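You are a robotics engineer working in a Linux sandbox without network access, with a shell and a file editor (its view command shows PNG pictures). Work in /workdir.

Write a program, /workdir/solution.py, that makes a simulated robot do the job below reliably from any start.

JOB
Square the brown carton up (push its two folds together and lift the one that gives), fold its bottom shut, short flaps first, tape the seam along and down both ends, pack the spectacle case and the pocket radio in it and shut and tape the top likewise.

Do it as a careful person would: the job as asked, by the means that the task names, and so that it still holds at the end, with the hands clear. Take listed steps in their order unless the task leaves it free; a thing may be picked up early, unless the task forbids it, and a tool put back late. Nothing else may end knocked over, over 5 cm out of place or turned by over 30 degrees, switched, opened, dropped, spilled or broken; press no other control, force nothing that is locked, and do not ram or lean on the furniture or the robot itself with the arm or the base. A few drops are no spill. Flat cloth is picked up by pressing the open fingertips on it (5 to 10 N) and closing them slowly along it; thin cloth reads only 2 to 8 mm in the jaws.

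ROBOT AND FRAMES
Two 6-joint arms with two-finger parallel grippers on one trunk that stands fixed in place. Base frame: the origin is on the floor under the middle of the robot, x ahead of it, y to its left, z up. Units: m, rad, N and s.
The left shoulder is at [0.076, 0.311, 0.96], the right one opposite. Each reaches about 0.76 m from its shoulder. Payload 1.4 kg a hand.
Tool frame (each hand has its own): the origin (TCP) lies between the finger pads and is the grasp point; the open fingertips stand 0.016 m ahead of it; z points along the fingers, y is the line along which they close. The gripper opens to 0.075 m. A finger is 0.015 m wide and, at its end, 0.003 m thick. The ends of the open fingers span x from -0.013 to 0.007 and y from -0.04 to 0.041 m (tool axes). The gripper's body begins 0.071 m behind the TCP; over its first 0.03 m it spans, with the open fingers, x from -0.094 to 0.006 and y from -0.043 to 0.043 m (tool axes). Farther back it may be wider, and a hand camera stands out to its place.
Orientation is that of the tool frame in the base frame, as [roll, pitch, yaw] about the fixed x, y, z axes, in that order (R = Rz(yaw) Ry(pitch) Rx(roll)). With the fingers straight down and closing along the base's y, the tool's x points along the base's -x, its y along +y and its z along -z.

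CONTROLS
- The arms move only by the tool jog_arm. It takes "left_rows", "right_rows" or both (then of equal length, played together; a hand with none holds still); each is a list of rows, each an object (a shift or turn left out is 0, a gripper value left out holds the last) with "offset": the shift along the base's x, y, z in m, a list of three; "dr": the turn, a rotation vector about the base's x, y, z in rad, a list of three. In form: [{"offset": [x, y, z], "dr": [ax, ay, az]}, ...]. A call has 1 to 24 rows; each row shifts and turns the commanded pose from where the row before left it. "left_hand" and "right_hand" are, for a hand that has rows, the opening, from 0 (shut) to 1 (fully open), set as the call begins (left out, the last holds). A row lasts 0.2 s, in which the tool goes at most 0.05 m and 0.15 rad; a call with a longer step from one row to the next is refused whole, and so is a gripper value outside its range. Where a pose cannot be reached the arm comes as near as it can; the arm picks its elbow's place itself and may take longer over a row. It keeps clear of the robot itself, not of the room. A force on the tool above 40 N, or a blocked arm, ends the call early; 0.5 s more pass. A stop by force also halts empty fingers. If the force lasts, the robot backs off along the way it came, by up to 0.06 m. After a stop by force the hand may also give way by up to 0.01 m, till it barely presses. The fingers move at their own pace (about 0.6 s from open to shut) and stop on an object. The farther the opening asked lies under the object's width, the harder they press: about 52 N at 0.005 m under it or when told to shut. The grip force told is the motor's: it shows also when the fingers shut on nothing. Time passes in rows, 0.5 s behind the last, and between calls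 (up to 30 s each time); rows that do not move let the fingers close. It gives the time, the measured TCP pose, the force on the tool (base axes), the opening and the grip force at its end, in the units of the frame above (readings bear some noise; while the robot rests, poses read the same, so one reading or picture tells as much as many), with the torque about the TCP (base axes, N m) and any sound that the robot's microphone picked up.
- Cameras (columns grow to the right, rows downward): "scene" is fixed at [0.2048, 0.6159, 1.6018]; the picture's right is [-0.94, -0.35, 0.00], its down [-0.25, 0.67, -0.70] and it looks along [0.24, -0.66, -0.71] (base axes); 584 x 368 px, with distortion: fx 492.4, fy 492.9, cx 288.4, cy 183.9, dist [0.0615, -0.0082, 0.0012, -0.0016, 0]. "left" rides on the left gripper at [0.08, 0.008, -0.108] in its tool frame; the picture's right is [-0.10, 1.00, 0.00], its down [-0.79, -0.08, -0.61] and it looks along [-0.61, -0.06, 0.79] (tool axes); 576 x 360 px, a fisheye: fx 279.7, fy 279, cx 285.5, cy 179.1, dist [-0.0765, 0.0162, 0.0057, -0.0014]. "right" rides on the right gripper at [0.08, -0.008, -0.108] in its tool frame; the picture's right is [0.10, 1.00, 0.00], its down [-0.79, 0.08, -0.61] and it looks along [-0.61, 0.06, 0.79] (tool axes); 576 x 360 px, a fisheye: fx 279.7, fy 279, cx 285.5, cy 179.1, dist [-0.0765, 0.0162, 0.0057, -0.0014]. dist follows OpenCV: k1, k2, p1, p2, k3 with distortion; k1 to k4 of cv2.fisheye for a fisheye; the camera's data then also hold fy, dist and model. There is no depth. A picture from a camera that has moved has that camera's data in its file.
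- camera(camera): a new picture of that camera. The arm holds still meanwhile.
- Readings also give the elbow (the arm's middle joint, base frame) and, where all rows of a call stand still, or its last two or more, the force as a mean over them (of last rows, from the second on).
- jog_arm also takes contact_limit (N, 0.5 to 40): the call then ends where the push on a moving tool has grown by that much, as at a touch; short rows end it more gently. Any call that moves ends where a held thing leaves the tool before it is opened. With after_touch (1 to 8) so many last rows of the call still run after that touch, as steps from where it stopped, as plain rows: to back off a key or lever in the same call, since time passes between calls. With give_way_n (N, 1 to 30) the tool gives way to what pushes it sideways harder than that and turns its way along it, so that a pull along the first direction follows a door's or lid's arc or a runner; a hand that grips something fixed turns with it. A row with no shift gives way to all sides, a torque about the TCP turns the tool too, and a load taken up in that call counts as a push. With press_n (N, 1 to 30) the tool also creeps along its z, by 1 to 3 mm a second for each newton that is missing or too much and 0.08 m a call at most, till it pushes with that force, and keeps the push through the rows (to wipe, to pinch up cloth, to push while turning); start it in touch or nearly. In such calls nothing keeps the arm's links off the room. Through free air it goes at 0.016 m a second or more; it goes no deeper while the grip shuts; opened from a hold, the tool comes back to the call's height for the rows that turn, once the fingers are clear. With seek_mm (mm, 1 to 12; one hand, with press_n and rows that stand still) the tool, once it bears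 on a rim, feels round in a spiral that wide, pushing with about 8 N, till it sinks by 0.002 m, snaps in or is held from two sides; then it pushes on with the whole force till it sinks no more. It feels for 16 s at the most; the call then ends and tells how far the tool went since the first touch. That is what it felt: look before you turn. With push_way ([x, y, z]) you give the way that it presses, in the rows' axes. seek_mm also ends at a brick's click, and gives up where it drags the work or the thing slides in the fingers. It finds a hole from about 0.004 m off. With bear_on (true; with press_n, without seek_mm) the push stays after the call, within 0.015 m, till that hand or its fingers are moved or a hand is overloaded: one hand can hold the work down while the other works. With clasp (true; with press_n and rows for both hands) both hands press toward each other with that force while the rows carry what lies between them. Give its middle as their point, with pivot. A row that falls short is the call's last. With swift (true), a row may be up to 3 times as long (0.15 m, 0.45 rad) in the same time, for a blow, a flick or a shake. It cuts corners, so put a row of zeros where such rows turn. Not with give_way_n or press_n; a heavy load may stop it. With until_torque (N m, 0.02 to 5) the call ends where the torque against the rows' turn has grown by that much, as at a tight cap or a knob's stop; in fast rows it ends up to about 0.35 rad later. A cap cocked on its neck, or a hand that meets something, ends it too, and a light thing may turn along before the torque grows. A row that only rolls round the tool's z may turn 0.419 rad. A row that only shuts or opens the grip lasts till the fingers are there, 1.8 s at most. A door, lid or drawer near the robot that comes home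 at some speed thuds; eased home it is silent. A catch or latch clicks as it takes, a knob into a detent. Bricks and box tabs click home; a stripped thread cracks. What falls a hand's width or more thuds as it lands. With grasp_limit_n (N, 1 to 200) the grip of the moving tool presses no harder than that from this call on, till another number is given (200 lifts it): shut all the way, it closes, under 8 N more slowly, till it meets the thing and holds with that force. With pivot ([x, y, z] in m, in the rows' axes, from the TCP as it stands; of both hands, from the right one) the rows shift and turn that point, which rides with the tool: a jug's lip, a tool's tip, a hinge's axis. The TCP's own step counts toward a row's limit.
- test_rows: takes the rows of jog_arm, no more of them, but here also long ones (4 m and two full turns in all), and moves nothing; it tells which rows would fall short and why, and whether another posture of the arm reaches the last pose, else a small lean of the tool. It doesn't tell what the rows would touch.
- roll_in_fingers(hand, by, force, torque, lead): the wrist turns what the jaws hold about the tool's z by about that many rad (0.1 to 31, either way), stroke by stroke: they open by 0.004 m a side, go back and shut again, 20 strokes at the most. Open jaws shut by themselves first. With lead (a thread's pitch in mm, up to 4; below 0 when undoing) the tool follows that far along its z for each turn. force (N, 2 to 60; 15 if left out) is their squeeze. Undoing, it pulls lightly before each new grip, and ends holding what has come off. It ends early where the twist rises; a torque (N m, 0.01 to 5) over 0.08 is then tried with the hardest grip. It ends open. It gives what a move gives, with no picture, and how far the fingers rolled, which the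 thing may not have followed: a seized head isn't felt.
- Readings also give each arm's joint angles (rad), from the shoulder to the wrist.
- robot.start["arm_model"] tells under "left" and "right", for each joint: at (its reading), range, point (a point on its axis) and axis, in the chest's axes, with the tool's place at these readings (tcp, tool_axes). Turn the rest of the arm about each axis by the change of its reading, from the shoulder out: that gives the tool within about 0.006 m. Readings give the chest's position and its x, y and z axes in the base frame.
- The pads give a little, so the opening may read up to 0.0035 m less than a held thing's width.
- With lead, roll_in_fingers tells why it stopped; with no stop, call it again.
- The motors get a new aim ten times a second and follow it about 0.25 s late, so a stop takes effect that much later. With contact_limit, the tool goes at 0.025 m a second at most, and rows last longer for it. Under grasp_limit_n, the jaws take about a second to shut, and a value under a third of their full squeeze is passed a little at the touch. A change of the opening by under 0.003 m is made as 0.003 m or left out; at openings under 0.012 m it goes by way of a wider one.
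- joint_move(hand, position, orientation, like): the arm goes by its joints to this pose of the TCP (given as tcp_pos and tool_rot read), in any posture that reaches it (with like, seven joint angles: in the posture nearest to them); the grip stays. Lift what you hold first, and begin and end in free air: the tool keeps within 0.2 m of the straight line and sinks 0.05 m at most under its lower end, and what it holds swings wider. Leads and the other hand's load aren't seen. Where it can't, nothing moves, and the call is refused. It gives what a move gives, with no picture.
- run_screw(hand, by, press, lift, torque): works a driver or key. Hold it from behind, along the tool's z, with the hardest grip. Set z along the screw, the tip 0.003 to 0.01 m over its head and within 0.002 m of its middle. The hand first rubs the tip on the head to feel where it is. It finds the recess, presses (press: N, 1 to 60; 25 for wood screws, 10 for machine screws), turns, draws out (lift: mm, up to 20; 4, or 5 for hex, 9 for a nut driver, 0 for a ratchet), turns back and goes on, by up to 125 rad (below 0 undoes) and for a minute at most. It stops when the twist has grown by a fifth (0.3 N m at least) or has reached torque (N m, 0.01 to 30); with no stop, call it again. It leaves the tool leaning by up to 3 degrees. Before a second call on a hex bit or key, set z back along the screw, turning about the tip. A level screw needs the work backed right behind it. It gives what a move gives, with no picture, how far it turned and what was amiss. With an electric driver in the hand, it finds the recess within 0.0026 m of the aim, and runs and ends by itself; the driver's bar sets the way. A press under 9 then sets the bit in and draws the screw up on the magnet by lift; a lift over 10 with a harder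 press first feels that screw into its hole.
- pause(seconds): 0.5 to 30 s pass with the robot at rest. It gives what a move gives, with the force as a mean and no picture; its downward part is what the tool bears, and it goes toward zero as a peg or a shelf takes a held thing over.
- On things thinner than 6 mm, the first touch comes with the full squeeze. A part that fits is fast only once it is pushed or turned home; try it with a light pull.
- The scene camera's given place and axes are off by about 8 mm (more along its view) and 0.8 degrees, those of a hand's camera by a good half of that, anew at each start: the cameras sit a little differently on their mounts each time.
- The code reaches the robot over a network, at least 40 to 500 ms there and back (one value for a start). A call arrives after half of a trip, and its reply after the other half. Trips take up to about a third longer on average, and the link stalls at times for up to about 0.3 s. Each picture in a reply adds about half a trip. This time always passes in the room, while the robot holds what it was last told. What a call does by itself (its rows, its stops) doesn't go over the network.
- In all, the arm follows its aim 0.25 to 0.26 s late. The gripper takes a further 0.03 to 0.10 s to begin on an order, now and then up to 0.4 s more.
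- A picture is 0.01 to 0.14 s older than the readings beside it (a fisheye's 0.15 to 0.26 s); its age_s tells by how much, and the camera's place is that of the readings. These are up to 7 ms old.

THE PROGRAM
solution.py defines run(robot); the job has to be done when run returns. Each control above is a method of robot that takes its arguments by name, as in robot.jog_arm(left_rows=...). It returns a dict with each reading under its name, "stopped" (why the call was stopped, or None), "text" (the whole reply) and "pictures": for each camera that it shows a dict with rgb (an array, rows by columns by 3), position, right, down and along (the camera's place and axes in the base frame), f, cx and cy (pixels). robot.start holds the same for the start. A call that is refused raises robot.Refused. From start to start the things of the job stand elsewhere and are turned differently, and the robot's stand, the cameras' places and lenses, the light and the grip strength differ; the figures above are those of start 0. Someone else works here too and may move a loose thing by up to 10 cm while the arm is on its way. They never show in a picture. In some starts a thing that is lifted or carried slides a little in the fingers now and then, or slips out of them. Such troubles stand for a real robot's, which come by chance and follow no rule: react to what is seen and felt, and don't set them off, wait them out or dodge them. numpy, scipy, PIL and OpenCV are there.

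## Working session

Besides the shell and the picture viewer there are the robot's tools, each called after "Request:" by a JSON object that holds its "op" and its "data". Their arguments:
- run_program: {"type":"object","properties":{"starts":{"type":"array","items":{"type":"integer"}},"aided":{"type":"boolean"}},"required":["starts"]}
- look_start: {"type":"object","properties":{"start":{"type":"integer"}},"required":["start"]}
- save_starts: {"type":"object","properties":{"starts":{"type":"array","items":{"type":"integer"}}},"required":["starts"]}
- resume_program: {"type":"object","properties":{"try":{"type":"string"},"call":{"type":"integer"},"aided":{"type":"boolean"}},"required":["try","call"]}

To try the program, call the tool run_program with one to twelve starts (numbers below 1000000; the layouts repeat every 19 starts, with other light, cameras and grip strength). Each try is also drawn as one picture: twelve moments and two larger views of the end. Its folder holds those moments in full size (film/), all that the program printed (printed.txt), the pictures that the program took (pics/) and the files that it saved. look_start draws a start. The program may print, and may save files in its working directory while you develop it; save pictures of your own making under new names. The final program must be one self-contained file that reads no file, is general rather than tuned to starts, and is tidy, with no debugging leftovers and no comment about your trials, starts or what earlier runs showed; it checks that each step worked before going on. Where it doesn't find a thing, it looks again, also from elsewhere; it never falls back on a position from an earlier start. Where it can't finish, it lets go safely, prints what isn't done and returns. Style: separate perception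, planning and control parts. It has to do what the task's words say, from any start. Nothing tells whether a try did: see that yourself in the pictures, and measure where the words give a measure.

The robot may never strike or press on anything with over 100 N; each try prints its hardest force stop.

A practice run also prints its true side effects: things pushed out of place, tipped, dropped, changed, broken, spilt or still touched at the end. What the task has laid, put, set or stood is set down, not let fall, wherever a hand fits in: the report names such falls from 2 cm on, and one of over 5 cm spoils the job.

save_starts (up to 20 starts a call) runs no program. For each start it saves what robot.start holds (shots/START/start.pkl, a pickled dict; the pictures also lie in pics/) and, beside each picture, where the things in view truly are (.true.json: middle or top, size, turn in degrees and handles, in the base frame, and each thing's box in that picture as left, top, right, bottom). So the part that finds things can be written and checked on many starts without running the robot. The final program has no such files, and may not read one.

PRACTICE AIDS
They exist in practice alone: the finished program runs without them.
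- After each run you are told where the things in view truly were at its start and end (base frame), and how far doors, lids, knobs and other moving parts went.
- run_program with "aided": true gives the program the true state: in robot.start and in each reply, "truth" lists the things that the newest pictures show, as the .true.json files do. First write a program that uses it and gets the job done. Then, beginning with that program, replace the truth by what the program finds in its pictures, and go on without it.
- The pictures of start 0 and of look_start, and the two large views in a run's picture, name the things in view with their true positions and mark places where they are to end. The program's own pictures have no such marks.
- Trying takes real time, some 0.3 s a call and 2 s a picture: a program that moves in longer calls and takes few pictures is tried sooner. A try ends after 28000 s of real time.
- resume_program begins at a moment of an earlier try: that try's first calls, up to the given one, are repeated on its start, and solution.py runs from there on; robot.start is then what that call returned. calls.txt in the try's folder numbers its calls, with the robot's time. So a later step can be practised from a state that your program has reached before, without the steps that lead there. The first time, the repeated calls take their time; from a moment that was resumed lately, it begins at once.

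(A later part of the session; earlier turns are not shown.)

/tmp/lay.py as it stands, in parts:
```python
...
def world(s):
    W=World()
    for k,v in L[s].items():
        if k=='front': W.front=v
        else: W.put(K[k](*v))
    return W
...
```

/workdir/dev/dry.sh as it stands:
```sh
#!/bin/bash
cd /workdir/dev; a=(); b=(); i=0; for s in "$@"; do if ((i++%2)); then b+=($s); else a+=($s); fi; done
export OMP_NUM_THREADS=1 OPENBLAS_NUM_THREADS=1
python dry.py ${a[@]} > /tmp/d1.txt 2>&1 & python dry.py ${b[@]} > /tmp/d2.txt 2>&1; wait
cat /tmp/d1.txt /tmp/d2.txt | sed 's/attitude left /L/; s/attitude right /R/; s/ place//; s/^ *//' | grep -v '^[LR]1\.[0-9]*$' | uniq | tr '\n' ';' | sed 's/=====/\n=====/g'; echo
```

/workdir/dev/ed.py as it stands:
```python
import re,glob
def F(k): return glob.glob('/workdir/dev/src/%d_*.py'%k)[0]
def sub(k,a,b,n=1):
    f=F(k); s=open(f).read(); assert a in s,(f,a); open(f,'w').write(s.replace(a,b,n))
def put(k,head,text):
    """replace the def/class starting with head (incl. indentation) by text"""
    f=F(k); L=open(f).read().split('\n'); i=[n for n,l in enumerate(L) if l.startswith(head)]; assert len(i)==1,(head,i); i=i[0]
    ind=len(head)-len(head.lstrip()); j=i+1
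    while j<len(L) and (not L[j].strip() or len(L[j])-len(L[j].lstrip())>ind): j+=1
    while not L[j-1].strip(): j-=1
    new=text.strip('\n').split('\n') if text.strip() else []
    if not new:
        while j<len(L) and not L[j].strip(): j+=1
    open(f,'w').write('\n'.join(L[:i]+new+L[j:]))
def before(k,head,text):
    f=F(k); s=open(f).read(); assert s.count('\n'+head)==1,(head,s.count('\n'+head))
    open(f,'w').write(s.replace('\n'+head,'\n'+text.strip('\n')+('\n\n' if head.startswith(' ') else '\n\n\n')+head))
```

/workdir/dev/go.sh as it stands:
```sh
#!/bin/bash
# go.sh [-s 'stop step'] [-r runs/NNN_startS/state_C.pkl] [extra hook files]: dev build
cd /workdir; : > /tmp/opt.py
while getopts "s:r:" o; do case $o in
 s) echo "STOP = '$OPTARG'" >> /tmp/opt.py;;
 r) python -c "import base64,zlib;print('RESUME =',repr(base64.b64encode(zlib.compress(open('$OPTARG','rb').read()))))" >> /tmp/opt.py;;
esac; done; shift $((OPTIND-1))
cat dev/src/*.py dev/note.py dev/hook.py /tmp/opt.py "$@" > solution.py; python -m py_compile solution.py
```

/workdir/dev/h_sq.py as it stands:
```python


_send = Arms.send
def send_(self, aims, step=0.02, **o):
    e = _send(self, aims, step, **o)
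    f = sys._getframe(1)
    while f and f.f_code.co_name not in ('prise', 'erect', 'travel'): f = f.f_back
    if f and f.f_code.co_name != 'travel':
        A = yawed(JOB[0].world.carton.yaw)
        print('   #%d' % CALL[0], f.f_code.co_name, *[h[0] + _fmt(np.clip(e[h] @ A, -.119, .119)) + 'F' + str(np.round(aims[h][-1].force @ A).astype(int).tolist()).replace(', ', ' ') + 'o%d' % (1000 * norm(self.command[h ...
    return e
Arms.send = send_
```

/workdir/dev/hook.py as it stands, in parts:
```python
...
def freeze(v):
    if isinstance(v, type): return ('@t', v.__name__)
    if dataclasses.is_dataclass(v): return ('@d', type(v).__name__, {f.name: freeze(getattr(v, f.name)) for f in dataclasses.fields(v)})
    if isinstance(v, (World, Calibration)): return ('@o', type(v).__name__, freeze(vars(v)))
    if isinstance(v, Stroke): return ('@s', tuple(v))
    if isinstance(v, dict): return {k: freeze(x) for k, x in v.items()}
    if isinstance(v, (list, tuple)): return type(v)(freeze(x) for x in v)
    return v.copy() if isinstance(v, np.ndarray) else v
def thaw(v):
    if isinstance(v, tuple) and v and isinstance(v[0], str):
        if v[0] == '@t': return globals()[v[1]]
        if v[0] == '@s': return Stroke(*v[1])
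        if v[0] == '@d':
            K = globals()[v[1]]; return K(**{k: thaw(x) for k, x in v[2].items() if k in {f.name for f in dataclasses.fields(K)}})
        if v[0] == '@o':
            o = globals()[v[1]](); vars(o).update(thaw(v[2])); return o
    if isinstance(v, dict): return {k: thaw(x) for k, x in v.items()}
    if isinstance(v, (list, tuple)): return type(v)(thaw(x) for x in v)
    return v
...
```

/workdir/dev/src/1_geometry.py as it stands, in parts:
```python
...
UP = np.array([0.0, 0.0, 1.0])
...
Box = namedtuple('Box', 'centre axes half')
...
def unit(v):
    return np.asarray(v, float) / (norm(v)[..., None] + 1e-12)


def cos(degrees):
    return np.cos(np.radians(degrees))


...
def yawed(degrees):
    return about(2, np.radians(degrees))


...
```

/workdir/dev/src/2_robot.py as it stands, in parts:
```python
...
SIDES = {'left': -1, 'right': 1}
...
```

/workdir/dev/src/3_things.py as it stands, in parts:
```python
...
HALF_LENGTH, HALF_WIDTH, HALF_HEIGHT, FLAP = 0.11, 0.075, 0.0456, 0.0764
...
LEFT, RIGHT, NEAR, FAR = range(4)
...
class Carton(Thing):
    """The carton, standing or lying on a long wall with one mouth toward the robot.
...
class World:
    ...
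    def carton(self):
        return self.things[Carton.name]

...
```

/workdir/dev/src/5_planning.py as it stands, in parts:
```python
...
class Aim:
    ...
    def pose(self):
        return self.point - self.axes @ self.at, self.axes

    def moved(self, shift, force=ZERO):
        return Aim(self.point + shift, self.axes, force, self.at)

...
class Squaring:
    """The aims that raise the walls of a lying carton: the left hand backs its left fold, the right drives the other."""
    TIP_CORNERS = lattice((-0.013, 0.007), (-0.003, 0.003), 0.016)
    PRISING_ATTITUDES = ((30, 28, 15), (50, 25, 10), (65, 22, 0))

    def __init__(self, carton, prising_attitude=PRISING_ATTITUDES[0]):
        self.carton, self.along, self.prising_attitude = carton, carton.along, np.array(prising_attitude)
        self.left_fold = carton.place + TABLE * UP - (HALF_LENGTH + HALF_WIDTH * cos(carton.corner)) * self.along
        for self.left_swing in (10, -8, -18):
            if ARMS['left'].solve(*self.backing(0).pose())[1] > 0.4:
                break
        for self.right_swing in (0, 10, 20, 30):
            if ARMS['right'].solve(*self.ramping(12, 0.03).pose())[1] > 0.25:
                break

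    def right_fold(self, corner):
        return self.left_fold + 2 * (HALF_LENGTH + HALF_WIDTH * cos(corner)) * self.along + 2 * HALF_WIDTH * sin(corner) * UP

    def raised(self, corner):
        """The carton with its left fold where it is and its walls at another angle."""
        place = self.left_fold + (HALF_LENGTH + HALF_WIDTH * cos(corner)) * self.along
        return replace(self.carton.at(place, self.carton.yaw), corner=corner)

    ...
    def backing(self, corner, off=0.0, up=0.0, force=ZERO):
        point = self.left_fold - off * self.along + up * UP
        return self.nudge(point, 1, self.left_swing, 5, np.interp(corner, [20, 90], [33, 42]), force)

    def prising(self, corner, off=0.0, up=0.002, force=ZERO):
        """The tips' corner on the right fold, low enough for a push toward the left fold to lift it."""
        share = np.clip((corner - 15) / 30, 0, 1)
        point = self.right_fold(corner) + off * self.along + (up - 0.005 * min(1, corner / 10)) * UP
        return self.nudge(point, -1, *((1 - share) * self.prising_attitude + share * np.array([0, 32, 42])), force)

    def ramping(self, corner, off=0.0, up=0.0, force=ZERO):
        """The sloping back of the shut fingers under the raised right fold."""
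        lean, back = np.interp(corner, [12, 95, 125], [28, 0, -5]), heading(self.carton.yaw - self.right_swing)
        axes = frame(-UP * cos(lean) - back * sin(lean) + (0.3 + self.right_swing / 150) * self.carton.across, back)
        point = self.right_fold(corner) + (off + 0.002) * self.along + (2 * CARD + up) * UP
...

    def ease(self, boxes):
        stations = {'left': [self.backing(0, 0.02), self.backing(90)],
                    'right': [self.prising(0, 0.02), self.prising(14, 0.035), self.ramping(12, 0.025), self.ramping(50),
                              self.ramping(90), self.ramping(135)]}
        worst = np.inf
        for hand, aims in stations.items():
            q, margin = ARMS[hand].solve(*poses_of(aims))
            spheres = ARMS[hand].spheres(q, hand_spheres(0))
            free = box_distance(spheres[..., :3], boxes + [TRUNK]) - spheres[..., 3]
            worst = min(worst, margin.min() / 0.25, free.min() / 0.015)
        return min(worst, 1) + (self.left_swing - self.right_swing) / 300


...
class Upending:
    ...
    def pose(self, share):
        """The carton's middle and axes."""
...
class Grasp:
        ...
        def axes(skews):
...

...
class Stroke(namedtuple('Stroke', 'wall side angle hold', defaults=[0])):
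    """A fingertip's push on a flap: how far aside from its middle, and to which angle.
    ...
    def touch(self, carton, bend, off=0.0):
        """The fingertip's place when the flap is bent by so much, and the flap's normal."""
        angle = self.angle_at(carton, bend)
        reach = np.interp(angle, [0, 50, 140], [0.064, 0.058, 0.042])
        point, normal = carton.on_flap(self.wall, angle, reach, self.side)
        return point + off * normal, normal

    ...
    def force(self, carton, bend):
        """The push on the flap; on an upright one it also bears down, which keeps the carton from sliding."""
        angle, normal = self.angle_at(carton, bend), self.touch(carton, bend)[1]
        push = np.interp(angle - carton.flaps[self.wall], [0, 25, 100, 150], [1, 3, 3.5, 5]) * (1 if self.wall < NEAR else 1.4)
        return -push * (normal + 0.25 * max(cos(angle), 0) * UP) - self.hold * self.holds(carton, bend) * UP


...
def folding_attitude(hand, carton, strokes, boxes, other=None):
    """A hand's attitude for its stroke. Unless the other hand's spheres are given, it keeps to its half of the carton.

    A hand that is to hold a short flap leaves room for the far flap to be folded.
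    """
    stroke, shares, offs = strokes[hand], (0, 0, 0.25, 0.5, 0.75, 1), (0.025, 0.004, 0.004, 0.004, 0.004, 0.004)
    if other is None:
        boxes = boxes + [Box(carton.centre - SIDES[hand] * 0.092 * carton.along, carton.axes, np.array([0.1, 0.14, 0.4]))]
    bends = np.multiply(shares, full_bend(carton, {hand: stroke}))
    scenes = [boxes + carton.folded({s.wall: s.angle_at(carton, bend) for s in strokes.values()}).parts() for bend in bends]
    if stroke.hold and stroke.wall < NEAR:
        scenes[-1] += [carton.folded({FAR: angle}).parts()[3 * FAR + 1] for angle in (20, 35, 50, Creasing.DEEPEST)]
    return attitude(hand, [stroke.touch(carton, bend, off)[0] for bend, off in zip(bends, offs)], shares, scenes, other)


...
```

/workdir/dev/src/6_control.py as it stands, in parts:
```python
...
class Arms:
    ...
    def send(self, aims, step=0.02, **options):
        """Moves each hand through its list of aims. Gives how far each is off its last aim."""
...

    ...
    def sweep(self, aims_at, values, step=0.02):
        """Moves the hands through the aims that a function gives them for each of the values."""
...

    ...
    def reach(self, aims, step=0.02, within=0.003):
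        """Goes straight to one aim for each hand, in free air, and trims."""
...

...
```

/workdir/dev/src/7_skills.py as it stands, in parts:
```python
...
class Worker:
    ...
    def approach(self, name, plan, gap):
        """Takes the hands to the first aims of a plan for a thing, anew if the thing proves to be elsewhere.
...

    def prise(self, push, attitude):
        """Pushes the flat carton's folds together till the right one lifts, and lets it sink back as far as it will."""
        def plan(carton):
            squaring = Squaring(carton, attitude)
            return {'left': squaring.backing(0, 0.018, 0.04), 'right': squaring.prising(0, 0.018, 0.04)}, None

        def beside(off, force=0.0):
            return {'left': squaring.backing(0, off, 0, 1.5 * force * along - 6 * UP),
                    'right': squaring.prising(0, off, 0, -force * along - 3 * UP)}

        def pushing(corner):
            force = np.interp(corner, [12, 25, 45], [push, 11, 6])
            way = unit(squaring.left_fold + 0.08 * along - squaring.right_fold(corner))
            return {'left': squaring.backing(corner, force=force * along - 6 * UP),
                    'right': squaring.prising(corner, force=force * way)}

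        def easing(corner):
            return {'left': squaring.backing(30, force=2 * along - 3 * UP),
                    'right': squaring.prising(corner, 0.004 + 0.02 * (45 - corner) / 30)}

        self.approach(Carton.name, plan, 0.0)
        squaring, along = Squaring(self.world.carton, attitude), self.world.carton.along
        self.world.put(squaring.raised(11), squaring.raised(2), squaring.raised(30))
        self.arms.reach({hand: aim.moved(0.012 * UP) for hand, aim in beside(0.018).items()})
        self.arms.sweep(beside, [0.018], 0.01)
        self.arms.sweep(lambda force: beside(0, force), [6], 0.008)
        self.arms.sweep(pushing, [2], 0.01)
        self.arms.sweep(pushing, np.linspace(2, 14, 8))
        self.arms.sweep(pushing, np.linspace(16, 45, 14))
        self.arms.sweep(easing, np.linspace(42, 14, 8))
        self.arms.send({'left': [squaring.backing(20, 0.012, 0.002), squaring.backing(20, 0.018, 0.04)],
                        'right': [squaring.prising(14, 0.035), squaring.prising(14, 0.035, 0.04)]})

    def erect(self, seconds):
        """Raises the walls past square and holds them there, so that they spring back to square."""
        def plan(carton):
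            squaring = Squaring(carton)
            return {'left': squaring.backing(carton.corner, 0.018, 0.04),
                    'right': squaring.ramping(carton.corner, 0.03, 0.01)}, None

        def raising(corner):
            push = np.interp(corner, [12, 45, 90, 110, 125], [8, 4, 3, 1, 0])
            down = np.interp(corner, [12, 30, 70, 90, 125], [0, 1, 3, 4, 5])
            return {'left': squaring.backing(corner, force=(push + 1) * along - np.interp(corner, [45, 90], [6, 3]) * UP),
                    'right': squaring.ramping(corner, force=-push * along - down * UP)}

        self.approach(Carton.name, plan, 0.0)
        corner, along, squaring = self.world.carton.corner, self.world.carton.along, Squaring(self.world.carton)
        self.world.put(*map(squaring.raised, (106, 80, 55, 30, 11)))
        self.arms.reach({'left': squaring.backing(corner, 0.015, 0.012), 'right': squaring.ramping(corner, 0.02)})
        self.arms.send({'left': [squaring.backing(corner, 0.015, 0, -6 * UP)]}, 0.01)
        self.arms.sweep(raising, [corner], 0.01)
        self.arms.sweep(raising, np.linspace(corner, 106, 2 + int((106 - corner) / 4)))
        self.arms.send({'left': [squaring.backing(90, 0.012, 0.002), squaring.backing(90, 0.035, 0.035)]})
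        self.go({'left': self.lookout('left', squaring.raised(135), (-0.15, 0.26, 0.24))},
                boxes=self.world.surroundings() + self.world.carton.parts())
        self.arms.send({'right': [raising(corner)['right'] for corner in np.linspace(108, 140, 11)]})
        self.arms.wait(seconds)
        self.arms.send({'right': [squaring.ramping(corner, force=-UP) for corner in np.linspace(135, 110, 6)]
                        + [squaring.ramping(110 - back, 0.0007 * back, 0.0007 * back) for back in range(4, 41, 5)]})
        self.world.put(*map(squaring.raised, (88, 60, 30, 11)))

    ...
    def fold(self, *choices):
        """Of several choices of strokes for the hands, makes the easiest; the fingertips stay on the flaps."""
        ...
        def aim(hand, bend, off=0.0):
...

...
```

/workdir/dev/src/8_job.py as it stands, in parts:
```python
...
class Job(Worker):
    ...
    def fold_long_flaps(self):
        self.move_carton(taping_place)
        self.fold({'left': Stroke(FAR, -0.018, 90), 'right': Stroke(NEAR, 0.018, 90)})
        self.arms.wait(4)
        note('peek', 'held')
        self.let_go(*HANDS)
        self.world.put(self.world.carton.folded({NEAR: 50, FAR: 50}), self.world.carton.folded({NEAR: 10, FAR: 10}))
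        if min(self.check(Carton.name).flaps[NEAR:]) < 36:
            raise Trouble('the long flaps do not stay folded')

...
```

Request:
{"op": "run_program", "data": {"starts": [10,11,12,14], "aided": true}}

```text
start 10: the program ran to its end; ended at 413 s after 221 calls; force stops 1, the hardest at 40 N; side effects: none; picture: runs/073_start10/film.png
truly, at the start (base frame, m): spectacle case middle [0.457, 0.122, 0.757], turned 118.0 degrees; brown carton inside top [0.375, -0.116, 0.813], turned -108.0 degrees; pocket radio middle [0.42, 0.196, 0.77], turned -156.0 degrees; brown carton back bottom flap middle [0.288, -0.245, 0.746], turned to 0.0 degrees (shut 90.0, open 0.0); brown carton back wall middle [0.368, -0.27, 0.746], turned to 178.0 degrees (shut 90.0, open 0.0); brown carton right bottom flap middle [0.281, -0.28, 0.739], turned to -0.0 degrees (shut 90.0, open 0.0); brown carton right wall middle [0.357, -0.304, 0.739], turned to 2.0 degrees (shut 90.0, open 0.0); brown carton front bottom flap middle [0.333, -0.102, 0.737], turned to 0.0 degrees (shut 90.0, open 0.0); brown carton left bottom flap middle [0.347, -0.07, 0.743], turned to 0.0 degrees (shut 90.0, open 0.0); brown carton left wall middle [0.424, -0.094, 0.743], turned to 2.0 degrees (shut 90.0, open 0.0); brown carton back top flap middle [0.447, -0.296, 0.746], turned to 0.0 degrees (shut 90.0, open 0.0); brown carton right top flap middle [0.433, -0.328, 0.739], turned to -0.0 degrees (shut 90.0, open 0.0); brown carton front top flap middle [0.493, -0.153, 0.737], turned to 0.0 degrees (shut 90.0, open 0.0); lost property tray middle [0.439, 0.158, 0.742], turned 116.0 degrees; brown carton left top flap middle [0.5, -0.118, 0.743], turned to 0.0 degrees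 (shut 90.0, open 0.0); red tape gun middle [0.469, -0.496, 0.764], turned 22.0 degrees
truly, at the end (base frame, m): brown carton middle [0.371, -0.203, 0.856], turned -44.0 degrees; brown carton back bottom flap middle [0.463, -0.118, 0.927], turned to 48.7 degrees (shut 90.0, open 0.0); red tape gun middle [0.449, -0.478, 0.764], turned 41.0 degrees; brown carton left bottom flap middle [0.373, -0.1, 0.898], turned to 91.0 degrees (shut 90.0, open 0.0); brown carton front bottom flap middle [0.392, -0.181, 0.925], turned to 52.9 degrees (shut 90.0, open 0.0); brown carton back wall middle [0.483, -0.098, 0.856], turned to 92.6 degrees (shut 90.0, open 0.0); brown carton right bottom flap middle [0.481, -0.201, 0.896], turned to 93.2 degrees (shut 90.0, open 0.0); brown carton left wall middle [0.347, -0.072, 0.856], turned to 87.4 degrees (shut 90.0, open 0.0); brown carton right wall middle [0.507, -0.229, 0.856], turned to 87.4 degrees (shut 90.0, open 0.0); brown carton back top flap middle [0.483, -0.098, 0.773], turned to 0.5 degrees (shut 90.0, open 0.0); brown carton left top flap middle [0.347, -0.072, 0.777], turned to 0.0 degrees (shut 90.0, open 0.0); brown carton front top flap middle [0.371, -0.203, 0.773], turned to 0.5 degrees (shut 90.0, open 0.0); brown carton right top flap middle [0.507, -0.229, 0.777], turned to -0.0 degrees (shut 90.0, open 0.0); carton leaflet middle [0.796, -0.141, 0.868], turned -97.0 degrees
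truly, parts that move: brown carton back bottom flap turns from 90 (shut) to 0 (open) degrees: 0 at the start, -8.1 to 84.5 on the way, 48.7 at the end; brown carton back wall turns from 90 (shut) to 0 (open) degrees: 178 at the start, 45 to 178 on the way, 92.6 at the end; brown carton right bottom flap turns from 90 (shut) to 0 (open) degrees: -0 at the start, -0 to 153.8 on the way, 93.2 at the end; brown carton right wall turns from 90 (shut) to 0 (open) degrees: 2 at the start, 2 to 135 on the way, 87.4 at the end; brown carton front bottom flap turns from 90 (shut) to 0 (open) degrees: 0 at the start, -1.4 to 90.3 on the way, 52.9 at the end; brown carton left bottom flap turns from 90 (shut) to 0 (open) degrees: 0 at the start, 0 to 150.3 on the way, 91 at the end; brown carton left wall turns from 90 (shut) to 0 (open) degrees: 2 at the start, 2 to 135 on the way, 87.4 at the end; brown carton back top flap turns from 90 (shut) to 0 (open) degrees: 0 at the start, -1.6 to 1.4 on the way, 0.5 at the end
#0 finding the    #6 survey True cart ERR 7 1 z0.741 y0.1 t0 c=2 tape ERR 11 0 z0.764 y0.3 t0  pock ERR 6 5 z0.770 y0.2 t0  spec ERR 6 4 z0.757 y0.5 t0 
#6 squaring the   #16 STOP stopped in row 7 (left hand): the force on the tool passed its limit at 40 N (the readings are from after the stop); the commanded pose is now the mea []
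#16 TROUBLE ['square_up', 'open_up', 'prise']
Trouble: stopped in row 7 (left hand): the force on the tool passed its limit at 40 N (the readings are from after the stop); the commanded pose is now the measured one.
#63 standing it  #87 folding the  #153 TROUBLE ['fold_bottom', 'fold_long_flaps', 'fold']
Trouble: a flap does not fold.
#199 laying the t #221 FAIL TypeError("Box.__new__() missing 2 required positional arguments: 'axes' and 'half'") ['persist:2393', 'park_gun:2344', 'move_gun:2139', 'check:1801', 'locate_:2500', 'freeze:2440', 'freeze:2442', 'freeze:2443', '<genexpr>:2443', 'freeze:2443']
end #221 t=411 cpu=36

start 11: the program ran to its end; ended at 285 s after 166 calls; force stops 0; side effects: none; picture: runs/073_start11/film.png
truly, at the start (base frame, m): brown carton middle [0.494, -0.051, 0.737], turned -87.0 degrees; spectacle case middle [0.577, 0.24, 0.757], turned 114.0 degrees; brown carton inside top [0.455, -0.053, 0.813], turned -87.0 degrees; pocket radio middle [0.546, 0.316, 0.77], turned -160.0 degrees; brown carton back bottom flap middle [0.418, -0.205, 0.746], turned to 0.0 degrees (shut 90.0, open 0.0); red tape gun middle [0.56, -0.484, 0.764], turned 4.0 degrees; brown carton back wall middle [0.502, -0.201, 0.746], turned to 178.0 degrees (shut 90.0, open 0.0); brown carton back top flap middle [0.586, -0.197, 0.746], turned to 0.0 degrees (shut 90.0, open 0.0)
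truly, at the end (base frame, m): brown carton middle [0.421, -0.216, 0.856], turned -33.0 degrees; spectacle case middle [0.577, 0.24, 0.757], turned 114.0 degrees; pocket radio middle [0.546, 0.316, 0.77], turned -160.0 degrees; brown carton back bottom flap middle [0.495, -0.114, 0.929], turned to 45.6 degrees (shut 90.0, open 0.0); red tape gun middle [0.527, -0.442, 0.764], turned 49.0 degrees; brown carton left bottom flap middle [0.403, -0.114, 0.899], turned to 88.7 degrees (shut 90.0, open 0.0); brown carton back wall middle [0.511, -0.091, 0.856], turned to 92.5 degrees (shut 90.0, open 0.0); brown carton front bottom flap middle [0.437, -0.191, 0.925], turned to 52.3 degrees (shut 90.0, open 0.0); brown carton right bottom flap middle [0.528, -0.193, 0.896], turned to 93.7 degrees (shut 90.0, open 0.0); brown carton left wall middle [0.372, -0.092, 0.856], turned to 87.5 degrees (shut 90.0, open 0.0); brown carton back top flap middle [0.51, -0.091, 0.773], turned to 0.2 degrees (shut 90.0, open 0.0); brown carton left top flap middle [0.373, -0.092, 0.777], turned to 1.3 degrees (shut 90.0, open 0.0); brown carton front top flap middle [0.421, -0.215, 0.773], turned to 1.8 degrees (shut 90.0, open 0.0); carton leaflet middle [0.883, -0.101, 0.868], turned -109.0 degrees; lost property tray middle [0.562, 0.277, 0.742], turned 112.0 degrees
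truly, parts that move: brown carton back bottom flap turns from 90 (shut) to 0 (open) degrees: 0 at the start, -9.1 to 80.7 on the way, 45.6 at the end; brown carton back wall turns from 90 (shut) to 0 (open) degrees: 178 at the start, 45 to 178 on the way, 92.5 at the end; brown carton back top flap turns from 90 (shut) to 0 (open) degrees: 0 at the start, -1.6 to 0.6 on the way, 0.2 at the end; brown carton left bottom flap turns from 90 (shut) to 0 (open) degrees: 0 at the start, 0 to 145.8 on the way, 88.7 at the end; brown carton front bottom flap turns from 90 (shut) to 0 (open) degrees: 0 at the start, -1.2 to 90.3 on the way, 52.3 at the end; brown carton left wall turns from 90 (shut) to 0 (open) degrees: 2 at the start, 2 to 135 on the way, 87.5 at the end; brown carton left top flap turns from 90 (shut) to 0 (open) degrees: 0 at the start, 0 to 5.2 on the way, 1.3 at the end; brown carton front top flap turns from 90 (shut) to 0 (open) degrees: 0 at the start, 0 to 8.9 on the way, 1.8 at the end
#0 finding the    #6 survey True cart ERR 8 -5 z0.742 y-0.3 t0 c=2 tape ERR 8 -9 z0.764 y-0.4 t0  pock ERR 12 1 z0.770 y-1.0 t0  spec ERR 9 -0 z0.757 y-1.3 t0 
#6 squaring the #46 standing it  #70 folding the  #143 laying the t #166 FAIL TypeError("Box.__new__() missing 2 required positional arguments: 'axes' and 'half'") ['persist:2393', 'park_gun:2344', 'move_gun:2139', 'check:1801', 'locate_:2500', 'freeze:2440', 'freeze:2442', 'freeze:2443', '<genexpr>:2443', 'freeze:2443']
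end #166 t=284 cpu=24

start 12: the program ran to its end; ended at 356 s after 182 calls; force stops 0; side effects: none; picture: runs/073_start12/film.png
truly, at the start (base frame, m): brown carton middle [0.532, -0.202, 0.737], turned -92.0 degrees; spectacle case middle [0.5, 0.057, 0.757], turned 117.0 degrees; brown carton inside top [0.492, -0.2, 0.813], turned -92.0 degrees; pocket radio middle [0.465, 0.131, 0.77], turned -157.0 degrees; brown carton front bottom flap middle [0.448, -0.198, 0.737], turned to 0.0 degrees (shut 90.0, open 0.0); brown carton back bottom flap middle [0.442, -0.348, 0.746], turned to 0.0 degrees (shut 90.0, open 0.0); brown carton left bottom flap middle [0.454, -0.163, 0.743], turned to 0.0 degrees (shut 90.0, open 0.0); brown carton back wall middle [0.526, -0.351, 0.746], turned to 178.0 degrees (shut 90.0, open 0.0); brown carton left wall middle [0.533, -0.167, 0.743], turned to 2.0 degrees (shut 90.0, open 0.0); brown carton left top flap middle [0.613, -0.17, 0.743], turned to 0.0 degrees (shut 90.0, open 0.0); brown carton front top flap middle [0.616, -0.205, 0.737], turned to 0.0 degrees (shut 90.0, open 0.0); brown carton back top flap middle [0.61, -0.355, 0.746], turned to 0.0 degrees (shut 90.0, open 0.0); lost property tray middle [0.483, 0.093, 0.742], turned 115.0 degrees
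truly, at the end (base frame, m): brown carton middle [0.405, -0.261, 0.856], turned -32.0 degrees; spectacle case middle [0.5, 0.057, 0.757], turned 117.0 degrees; pocket radio middle [0.465, 0.131, 0.77], turned -157.0 degrees; brown carton back bottom flap middle [0.478, -0.156, 0.931], turned to 41.1 degrees (shut 90.0, open 0.0); red tape gun middle [0.471, -0.582, 0.764], turned 33.0 degrees; brown carton left bottom flap middle [0.385, -0.16, 0.898], turned to 90.7 degrees (shut 90.0, open 0.0); brown carton back wall middle [0.491, -0.134, 0.856], turned to 92.5 degrees (shut 90.0, open 0.0); brown carton front bottom flap middle [0.421, -0.236, 0.926], turned to 51.8 degrees (shut 90.0, open 0.0); brown carton left wall middle [0.353, -0.139, 0.856], turned to 87.5 degrees (shut 90.0, open 0.0); brown carton back top flap middle [0.492, -0.134, 0.773], turned to -1.1 degrees (shut 90.0, open 0.0); brown carton right wall middle [0.543, -0.257, 0.856], turned to 87.5 degrees (shut 90.0, open 0.0); brown carton left top flap middle [0.353, -0.139, 0.777], turned to -0.0 degrees (shut 90.0, open 0.0); brown carton right top flap middle [0.543, -0.257, 0.777], turned to -0.0 degrees (shut 90.0, open 0.0); brown carton front top flap middle [0.406, -0.26, 0.773], turned to 1.8 degrees (shut 90.0, open 0.0); lost property tray middle [0.483, 0.093, 0.742], turned 115.0 degrees
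truly, parts that move: brown carton front bottom flap turns from 90 (shut) to 0 (open) degrees: 0 at the start, -0.5 to 89.2 on the way, 51.8 at the end; brown carton back bottom flap turns from 90 (shut) to 0 (open) degrees: 0 at the start, -8.5 to 72.1 on the way, 41.1 at the end; brown carton left bottom flap turns from 90 (shut) to 0 (open) degrees: 0 at the start, 0 to 149.9 on the way, 90.7 at the end; brown carton back wall turns from 90 (shut) to 0 (open) degrees: 178 at the start, 45 to 178 on the way, 92.5 at the end; brown carton left wall turns from 90 (shut) to 0 (open) degrees: 2 at the start, 2 to 135 on the way, 87.5 at the end; brown carton left top flap turns from 90 (shut) to 0 (open) degrees: 0 at the start, 0 to 0 on the way, -0 at the end; brown carton front top flap turns from 90 (shut) to 0 (open) degrees: 0 at the start, 0 to 8.9 on the way, 1.8 at the end; brown carton back top flap turns from 90 (shut) to 0 (open) degrees: 0 at the start, -2.2 to 0.8 on the way, -1.1 at the end
#0 finding the    #6 survey True cart ERR 3 -6 z0.742 y-0.4 t0 c=2 tape ERR 4 -10 z0.764 y0.5 t0  pock ERR 3 -3 z0.770 y0.3 t0  spec ERR 2 -3 z0.757 y-0.1 t0 
#6 squaring the #64 standing it  #87 folding the  #160 laying the t #182 FAIL TypeError("Box.__new__() missing 2 required positional arguments: 'axes' and 'half'") ['persist:2393', 'park_gun:2344', 'move_gun:2139', 'check:1801', 'locate_:2500', 'freeze:2440', 'freeze:2442', 'freeze:2443', '<genexpr>:2443', 'freeze:2443']
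end #182 t=354 cpu=28

start 14: the program ran to its end; ended at 329 s after 213 calls; force stops 1, the hardest at 40 N; side effects: none; picture: runs/073_start14/film.png
truly, at the start (base frame, m): brown carton middle [0.472, -0.085, 0.737], turned -77.0 degrees; spectacle case middle [0.486, 0.201, 0.757], turned -89.0 degrees; brown carton inside top [0.433, -0.094, 0.813], turned -77.0 degrees; pocket radio middle [0.484, 0.119, 0.77], turned -3.0 degrees; brown carton front bottom flap middle [0.39, -0.104, 0.737], turned to 0.0 degrees (shut 90.0, open 0.0); brown carton left bottom flap middle [0.386, -0.069, 0.743], turned to 0.0 degrees (shut 90.0, open 0.0); brown carton back bottom flap middle [0.423, -0.25, 0.746], turned to 0.0 degrees (shut 90.0, open 0.0); brown carton left wall middle [0.464, -0.051, 0.743], turned to 2.0 degrees (shut 90.0, open 0.0); brown carton back wall middle [0.505, -0.232, 0.746], turned to 178.0 degrees (shut 90.0, open 0.0); brown carton left top flap middle [0.542, -0.034, 0.743], turned to 0.0 degrees (shut 90.0, open 0.0); brown carton front top flap middle [0.554, -0.067, 0.737], turned to 0.0 degrees (shut 90.0, open 0.0); brown carton back top flap middle [0.587, -0.213, 0.746], turned to 0.0 degrees (shut 90.0, open 0.0); lost property tray middle [0.485, 0.161, 0.742], turned -91.0 degrees
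truly, at the end (base frame, m): brown carton middle [0.371, -0.205, 0.856], turned -38.0 degrees; spectacle case middle [0.486, 0.201, 0.757], turned -89.0 degrees; pocket radio middle [0.484, 0.119, 0.77], turned -3.0 degrees; brown carton back bottom flap middle [0.454, -0.107, 0.93], turned to 42.6 degrees (shut 90.0, open 0.0); red tape gun middle [0.456, -0.599, 0.764], turned 31.0 degrees; brown carton back wall middle [0.47, -0.087, 0.856], turned to 91.9 degrees (shut 90.0, open 0.0); brown carton left bottom flap middle [0.362, -0.101, 0.898], turned to 90.6 degrees (shut 90.0, open 0.0); brown carton front bottom flap middle [0.39, -0.181, 0.926], turned to 52.1 degrees (shut 90.0, open 0.0); brown carton right bottom flap middle [0.479, -0.191, 0.898], turned to 91.0 degrees (shut 90.0, open 0.0); brown carton left wall middle [0.333, -0.076, 0.856], turned to 88.1 degrees (shut 90.0, open 0.0); brown carton right wall middle [0.508, -0.215, 0.856], turned to 88.1 degrees (shut 90.0, open 0.0); brown carton back top flap middle [0.47, -0.087, 0.773], turned to -1.1 degrees (shut 90.0, open 0.0); brown carton left top flap middle [0.333, -0.076, 0.777], turned to 0.0 degrees (shut 90.0, open 0.0); brown carton right top flap middle [0.508, -0.216, 0.777], turned to -0.0 degrees (shut 90.0, open 0.0); brown carton front top flap middle [0.372, -0.204, 0.773], turned to 1.8 degrees (shut 90.0, open 0.0); lost property tray middle [0.485, 0.161, 0.742], turned -91.0 degrees
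truly, parts that move: brown carton front bottom flap turns from 90 (shut) to 0 (open) degrees: 0 at the start, -0.2 to 90.3 on the way, 52.1 at the end; brown carton left bottom flap turns from 90 (shut) to 0 (open) degrees: 0 at the start, 0 to 149.9 on the way, 90.6 at the end; brown carton back bottom flap turns from 90 (shut) to 0 (open) degrees: 0 at the start, -9.3 to 74.9 on the way, 42.6 at the end; brown carton left wall turns from 90 (shut) to 0 (open) degrees: 2 at the start, 2 to 135 on the way, 88.1 at the end; brown carton back wall turns from 90 (shut) to 0 (open) degrees: 178 at the start, 45 to 178 on the way, 91.9 at the end; brown carton left top flap turns from 90 (shut) to 0 (open) degrees: 0 at the start, 0 to 0 on the way, 0 at the end; brown carton front top flap turns from 90 (shut) to 0 (open) degrees: 0 at the start, -0.1 to 6 on the way, 1.8 at the end; brown carton back top flap turns from 90 (shut) to 0 (open) degrees: 0 at the start, -1.9 to 1.7 on the way, -1.1 at the end
#0 finding the    #6 survey True cart ERR 8 -5 z0.742 y-0.3 t0 c=2 tape ERR 10 -12 z0.764 y0.1 t0  pock ERR 8 -1 z0.770 y-0.6 t0  spec ERR 8 0 z0.757 y0.1 t0 
#6 squaring the   #67 STOP stopped in row 5 (left hand): the force on the tool passed its limit at 40 N (the readings are from after the stop); the commanded pose is now the mea []
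#67 TROUBLE ['square_up', 'erect']
Trouble: stopped in row 5 (left hand): the force on the tool passed its limit at 40 N (the readings are from after the stop); the commanded pose is now the measured one.
#96 standing it  #120 folding the  #191 laying the t #213 FAIL TypeError("Box.__new__() missing 2 required positional arguments: 'axes' and 'half'") ['persist:2393', 'park_gun:2344', 'move_gun:2139', 'check:1801', 'locate_:2500', 'freeze:2440', 'freeze:2442', 'freeze:2443', '<genexpr>:2443', 'freeze:2443']
end #213 t=328 cpu=30
```

```bash
cd /workdir/runs; sed -i "s/    if isinstance(v, Stroke): return ('@s', tuple(v))/    if isinstance(v, (Stroke, Box)): return ('@s', tuple(v), type(v).__name__)/; s/        if v\[0\] == '@s': return Stroke(\*v\[1\])/        if v[0] == '@s': return globals()[v[2]](*v[1])/" ../dev/hook.py; sed -n '/STEP folding the b/,/STEP laying/p' 073_start12/detail.txt | grep -v '^attitude' | cut -c1-170; echo; sed -n '/taping place/,/STEP laying/p' 073_start10/detail.txt | grep -v '^attitude\|^clasp' | cut -c1-170 | head -40
```

```text
STEP folding the bottom shut
#87 t=166 folding the bottom shut
strokes ((0 -0.04 154 0) (1 -0.04 154 0)) (0.663 0.796)
strokes ((0 0 154 0) (1 0 154 0)) (0.582 0.648)
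  #93 look ok 0.91/4.7 C(0.416 -0.165 -80.4 up c88.1 [-4, -3, 1, 1]) ERR 3 2 z0.856 y0.6 t90 c=89 b:-0/-0/-0/-1 t:-0/-0/1/0
fold 0 -1.14 [0 -1 1] [-2 4 0] (-1.4 1.1 -1) (-0.1 -0.9 0)
fold 10.5 1.68 [-1 1 0] [0 -2 0] (-1.3 3.4 -0.4) (3.3 -2 1.3)
fold 21 4.86 [-1 3 1] [1 -4 2] (-2 5.2 0.2) (-3.4 -4.3 -0.1)
fold 31.5 4.84 [0 1 -1] [1 -4 3] (-1.6 4.9 -0.3) (-0.5 -4.4 2.6)
fold 42.1 -0.687 [0 0 -1] [0 2 0] (-2.9 5.2 0.7) (2.2 -1.5 3.9)
fold 52.6 0.0824 [0 0 0] [0 2 1] (-0.2 3.7 2.9) (-1.2 -3 3.1)
fold 63.1 -0.53 [0 -1 -1] [0 3 1] (-4.7 6.2 0.3) (-0.6 -0.5 3.6)
fold 73.6 1.11 [0 0 1] [0 3 0] (-1.9 2.5 2.6) (0.6 -0.4 4.9)
fold 84.1 -0.545 [1 -1 -1] [1 3 0] (-0.3 1.4 3.5) (1.9 -0.6 5.6)
fold 94.6 1.43 [1 -2 1] [1 1 0] (2 -1.6 2.8) (-1 -0.3 3.7)
fold 105 -0.113 [1 -3 -1] [1 0 -2] (0.4 -1 3.3) (0.5 1.8 3.1)
fold 116 -1.84 [1 -1 -3] [0 1 -3] (-1.8 0 1.1) (0.6 3.2 2)
fold 126 -1.37 [-1 1 -4] [0 0 -2] (0.9 -3.9 2.5) (-3.8 2.5 1.5)
fold 137 -2.05 [-3 4 -2] [0 -1 -2] (1.8 -3.5 1.5) (-0.4 3.3 0.8)
fold 147 -2.59 [-4 4 2] [0 -5 2] (0.7 -4.3 1.7) (-0.1 2.3 1)
fold 158 -3.35 [-4 6 -1] [0 -5 2] (-4.6 2.8 -0.5) (-1 3.6 0.6)
fold 160 -3.37 [-3 6 -1] [0 -5 2] (1.2 -3.7 1.7) (-1.5 3.3 2.5)
peek held
taping place 0.93 (0.462 -0.18 -46.7)
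  #120 look ok 0.96/4.5 C(0.415 -0.168 -80.3 up c86.5 [90, 90, -1, -1]) ERR 1 -1 z0.856 y0.7 t90 c=87 b:99/99/-0/-1 t:-0/-0/1/1
clasp 0 0.113 [0 0 3] [0 0 1]
clasp 0 0.113 [0 1 0] [0 0 0]
clasp 0.25 0.113 [0 -1 -1] [-1 1 2]
clasp 0.5 0.112 [1 0 0] [0 1 1]
clasp 0.75 0.112 [2 1 0] [0 -1 0]
clasp 1 0.111 [1 0 -1] [0 1 -1]
clasp 1 0.111 [0 0 -2] [0 0 -1]
  #134 look ok 0.87/4.6,0.18/5.2 C(0.459 -0.183 -44.9 up c89.1 [91, 90, 0, -2]) ERR 2 -2 z0.856 y0.3 t90 c=87 b:95/96/-0/-1 t:-0/-0/1/1
strokes ((3 -0.018 90 0) (2 0.018 90 0)) (1.29 1.1)
  #141 look ok 0.89/4.7 C(0.459 -0.180 -45.6 up c88.5 [91, 90, 0, -1]) ERR 2 0 z0.856 y-0.4 t90 c=87 b:95/96/-0/-1 t:-0/-0/1/1
fold 0 0.397 [-5 -3 -1] [-1 0 1] (2 0.3 0.3) (-1 0.1 -0.5)
fold 10.1 2.19 [1 3 -3] [-1 -1 -2] (-3 5.3 0.4) (-2.2 -1.4 -0.2)
fold 20.2 7.29 [6 6 -3] [-1 -6 -4] (0.3 6.6 -0.5) (-7.1 -1 0.9)
fold 30.3 11.7 [11 10 -3] [0 -3 -1] (2 6.3 1.3) (-7.4 -2.8 2.4)
fold 40.5 7.98 [10 7 -2] [0 0 0] (6 4.8 2.3) (-3.7 -5.9 3.3)
fold 50.6 2.83 [4 5 -2] [-3 0 -1] (4.4 4.7 2.8) (-1.7 -4.7 3.7)
fold 60.7 6.37 [5 5 3] [-5 2 -2] (5.7 4 5.6) (-2.7 -5.8 2.9)
fold 70.8 9.24 [3 1 9] [-2 2 0] (-0.4 8.3 4.4) (-4.9 -1.5 2.9)
fold 80.9 10.9 [-2 -9 12] [3 3 3] (0.1 5.7 6.3) (-3.8 -0.4 3.2)
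fold 91 12.9 [-5 -12 13] [2 3 2] (-1.7 6.2 6.8) (-3.2 0.1 4.3)
fold 93 12.2 [-5 -11 12] [2 2 1] (2.3 1 6.8) (-1.3 0.9 3.8)
peek held
  #160 look ok 0.75/4.7,0.65/4.7 0.75/4.7,0.65/4.7 C(0.452 -0.197 -32.0 up c88.2 [91, 90, 51, 43]) ERR 4 0 z0.856 y-0.0 t90 c=88 b:91/93/52/41 t:-0/-0/2/-1
STEP laying the tape gun ready

taping place 0.998 (0.439 -0.141 -46.9)
  #121 look ok 0.88/4.4 C(0.417 -0.138 -81.6 up c87.9 [90, 90, -2, -2]) ERR 6 1 z0.856 y0.7 t90 c=88 b:91/93/-1/-2 t:0/-0/1/0
  #135 look ok 0.86/4.4,0.86/4.4 C(0.444 -0.133 -46.8 up c87.8 [87, 90, -3, 0]) ERR 6 2 z0.856 y0.2 t90 c=87 b:91/93/-1/-1 t:0/-0/1/0
strokes ((3 -0.018 90 0) (2 0.018 90 0)) (1.29 1.15)
  #141 look ok 0.86/4.3 C(0.443 -0.131 -47.0 up c87.6 [84, 90, -1, -1]) ERR 5 3 z0.856 y0.0 t90 c=87 b:91/93/-1/-1 t:0/-0/1/0
fold 0 0.0644 [-4 -4 -3] [-1 1 2] (3 -0.1 0.8) (-1.2 -0.6 -1.3)
fold 10.2 3.35 [1 2 -3] [-2 -3 -4] (3.5 1.2 1.3) (-3.4 -1.6 0.7)
fold 20.3 6.27 [6 5 -3] [-3 -5 -6] (0.2 5.8 0.1) (-6.4 -2.9 0.5)
fold 30.5 7.84 [8 6 -2] [-5 -2 -2] (2 5 2.4) (-3.3 -5.3 3.5)
fold 40.6 2.82 [6 3 -4] [-4 -1 -3] (7 2.6 2.9) (-6.4 -4.4 1.7)
fold 50.8 5.65 [8 7 -2] [-5 -2 -3] (4.9 5.8 0.8) (-7.5 -5.3 1.2)
fold 60.9 6.38 [9 7 1] [-6 -2 -2] (5.9 5.2 3.7) (-7 -6 4.6)
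fold 71.1 8.79 [9 6 5] [-6 -2 1] (5.1 6.3 3.7) (-8.8 -5.3 3.1)
fold 81.2 6.62 [-4 -8 8] [13 8 9] (2.8 4.9 7.2) (-3.9 -2.1 5.4)
fold 91.4 16.8 [-4 -7 16] [14 7 17] (0.8 4.6 7.3) (-6 -3 9.1)
#153 TROUBLE ['fold_bottom', 'fold_long_flaps', 'fold']
  #161 look ok 0.92/4.3 C(0.431 -0.150 -36.0 up c88.1 [84, 90, 45, 38]) ERR 5 4 z0.856 y0.3 t90 c=88 b:91/93/44/38 t:0/-0/2/-1
taping place 0.998 (0.439 -0.141 -46.9)
  #167 look ok 0.76/4.3 0.76/4.3 C(0.431 -0.151 -35.9 up c87.7 [84, 90, 49, 38]) ERR 5 3 z0.856 y0.4 t90 c=88 b:91/93/44/38 t:0/-0/2/-1
  #179 look ok 0.83/4.2,0.77/4.3 C(0.435 -0.142 -46.5 up c90.6 [84, 90, 49, 37]) ERR 5 2 z0.856 y0.5 t90 c=91 b:91/93/44/38 t:0/-0/0/0
strokes ((3 -0.018 90 0) (2 0.018 90 0)) (1.31 1.32)
  #185 look ok 0.94/4.2 C(0.435 -0.141 -46.7 up c90.5 [83, 90, 45, 38]) ERR 5 3 z0.856 y0.3 t90 c=91 b:91/93/44/38 t:0/-0/0/0
fold 0 0.751 [-4 1 -4] [0 1 2] (0.5 0.3 0) (-1.2 -0.2 0.1)
fold 10.4 -0.909 [-2 1 -4] [-1 1 -1] (0.5 2.2 1.4) (1.6 -1.6 2.9)
fold 20.7 -0.367 [0 1 -4] [-3 0 -1] (-2.1 3.5 2) (-2.4 0.4 3.7)
fold 31.1 1.19 [2 2 0] [-5 0 0] (2.8 0.1 5.5) (-3.7 0.3 3.3)
fold 41.5 5.52 [3 1 5] [-6 0 3] (0.6 2.6 6.4) (-2.9 -0.3 5.5)
fold 51.8 6.46 [2 -1 6] [4 1 1] (-3.3 4.9 6.1) (-0.4 -0.7 5.5)
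fold 53.8 3.04 [2 -1 3] [4 1 1] (-0.2 2.3 6.4) (-0.2 -0.9 5.7)
peek held
  #199 look ok 0.93/4.2,0.93/4.2 C(0.432 -0.146 -44.2 up c87.5 [82, 90, 52, 48]) ERR 5 4 z0.856 y0.2 t90 c=87 b:91/93/53/49 t:0/-0/0/0
STEP laying the tape gun ready
```

```bash
cd /workdir/dev; cat > /tmp/e.py <<'EOF'
from ed import *
sub(5,"(1 if self.wall < NEAR else 1.4)","(1 if self.wall < NEAR else 1.8)")
sub(5,"reach = np.interp(angle, [0, 50, 140], [0.064, 0.058, 0.042])","reach = np.interp(angle, [0, 50, 140], [0.064, 0.058, 0.042 if self.wall < NEAR else 0.052])")
sub(5,'''        boxes = boxes + [Box(carton.centre - SIDES[hand] * 0.092 * carton.along, carton.axes, np.array([0.1, 0.14, 0.4]))]
''','''        axes = yawed(carton.yaw - 45 * (stroke.wall >= NEAR))
        boxes = boxes + [Box(carton.centre - SIDES[hand] * 0.096 * axes[:, 0], axes, np.array([0.1, 0.2, 0.4]))]
''')
sub(8,"Stroke(FAR, -0.018, 90), 'right': Stroke(NEAR, 0.018, 90)","Stroke(FAR, -0.003, 90), 'right': Stroke(NEAR, 0.003, 90)")
put(7,"    def prise(self",'''
    def prise(self, push, attitude):
        """Pushes the flat carton's folds together till the right one lifts, and lets it sink back as far as it will."""
        def plan(carton):
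            squaring = Squaring(carton, attitude)
            return {'left': squaring.backing(0, 0, 0.04), 'right': squaring.prising(0, 0.032, 0.04)}, None

        def beside(off, force=0.0):
            return {'left': squaring.backing(0, force=0.5 * force * along - 6 * UP),
                    'right': squaring.prising(0, off, 0, -force * along - 3 * UP)}

        def pushing(corner):
            force = np.interp(corner, [12, 25, 45], [push, 11, 6])
            way = unit(squaring.left_fold + 0.08 * along - squaring.right_fold(corner))
            return {'left': squaring.backing(corner, force=0.9 * force * along - 6 * UP),
                    'right': squaring.prising(corner, force=force * way)}

        def easing(corner):
            return {'left': squaring.backing(30, force=2 * along - 3 * UP),
                    'right': squaring.prising(corner, 0.004 + 0.02 * (45 - corner) / 30)}

        self.approach(Carton.name, plan, 0.0)
        squaring, along = Squaring(self.world.carton, attitude), self.world.carton.along
        self.world.put(squaring.raised(11), squaring.raised(2), squaring.raised(30))
        self.arms.reach({hand: aim.moved(0.012 * UP) for hand, aim in beside(0.032).items()})
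        self.arms.sweep(beside, [0.032], 0.006)
        self.arms.sweep(lambda force: beside(0, force), [6], 0.008)
        self.arms.sweep(pushing, [2], 0.01)
        self.arms.sweep(pushing, np.linspace(2, 14, 8))
        self.arms.sweep(pushing, np.linspace(16, 45, 14))
        self.arms.sweep(easing, np.linspace(42, 14, 8))
        self.arms.send({'left': [squaring.backing(20, 0.004, 0.006), squaring.backing(20, 0.015, 0.04)],
                        'right': [squaring.prising(14, 0.035), squaring.prising(14, 0.035, 0.04)]})
''')
sub(7,'''{'left': squaring.backing(carton.corner, 0.018, 0.04),
                    'right': squaring.ramping(carton.corner, 0.03, 0.01)}''','''{'left': squaring.backing(carton.corner, 0, 0.04),
                    'right': squaring.ramping(carton.corner, 0.042, 0.01)}''')
sub(7,"squaring.backing(corner, force=(push + 1) * along - np.interp(corner, [45, 90], [6, 3]) * UP)","squaring.backing(corner, force=0.8 * push * along - np.interp(corner, [45, 90], [6, 3]) * UP)")
sub(7,'''squaring.backing(corner, 0.015, 0.012), 'right': squaring.ramping(corner, 0.02)})
        self.arms.send({'left': [squaring.backing(corner, 0.015, 0, -6 * UP)]}, 0.01)
''','''squaring.backing(corner, 0, 0.012), 'right': squaring.ramping(corner, 0.032)})
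        self.arms.send({'left': [squaring.backing(corner, force=-6 * UP)], 'right': [squaring.ramping(corner, 0.005)]}, 0.006)
''')
sub(7,"self.arms.send({'left': [squaring.backing(90, 0.012, 0.002), squaring.backing(90, 0.035, 0.035)]})","self.arms.send({'left': [squaring.backing(90, 0.008, 0.005), squaring.backing(90, 0.025, 0.035)]})")
sub(5,'''    """The aims that raise the walls of a lying carton: the left hand backs its left fold, the right drives the other."""
''','''    """The aims that raise the walls of a lying carton. The left fingertips stand on the table, a little way off its left
    fold; the right ones push it up to them and drive its other fold.
    """
''')
sub(5,"(HALF_LENGTH + HALF_WIDTH * cos(carton.corner)) * self.along\n        for self.left","(HALF_LENGTH + HALF_WIDTH * cos(carton.corner) + 0.013) * self.along\n        for self.left")
sub(5,"{'left': [self.backing(0, 0.02), self.backing(90)],","{'left': [self.backing(0, 0.008), self.backing(90)],")
sub(5,"self.prising(0, 0.02), self.prising(14, 0.035), self.ramping(12, 0.025)","self.prising(0, 0.034), self.prising(14, 0.035), self.ramping(12, 0.04)")
sub(5,"self.ramping(12, 0.03).pose()","self.ramping(12, 0.042).pose()")
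EOF
PYTHONPATH=. python /tmp/e.py; LOW=0.7 ./dry.sh 12 15 | sed 's/The carton is packed and taped.;//; s/ rows.*pictures//'; ./go.sh -s 'laying' h_sq.py 2>&1 | head -1; ./go.sh -s 'laying' dev/h_sq.py
```

```text
===== 12;!! right margin 0.08 cmd 0.08 offset 0.000 travel go survey;[folding the ] L0.633;[folding the ] strokes 0.633;[folding the ] L0.548;[folding the ] R0.628;[folding the ] strokes 0.548;[packing the ] packing for (0.49 -0.37 0.46 -0.58 0.2 -0.87);[packing the ] packing for (0.55 -0.4 0.55 -0.58 0.55 -0.67);[folding the ] L0.635;[folding the ] R0.491;[folding the ] strokes 0.491;[folding the ] L0.484;[folding the ] R0.491;[folding the ] strokes 0.484;[folding the ] creasing 0.552 76;[folding the ] creasing 0.545 84;[putting the ] resting 0.45 [0 0 0];413 calls 3021 42 s;
===== 15;[standing it ] upending 0.688 (64.6 -15.7 11.5);[folding the ] L-0.0414;[folding the ] strokes -0.0414;[folding the ] L0.566;[folding the ] R0.64;[folding the ] strokes 0.566;[standing it ] packing 0.665 (0.422 -0.101 -46.1);[packing the ] packing for (0.53 0.25 0.49 0.2 0.25 0.07);[packing the ] packing for (0.21 -0.13 0.25 -0.16 0.29 -0.23);[folding the ] L0.573;[folding the ] R0.475;[folding the ] strokes 0.475;[folding the ] L0.507;[folding the ] R0.475;[folding the ] strokes 0.475;[folding the ] creasing 0.641 78;[folding the ] creasing 0.554 84;[putting the ] resting 0.442 (-0.00036 0.00146 -0.914);416 calls 3037 42 s;
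cat: h_sq.py: No such file or directory
```

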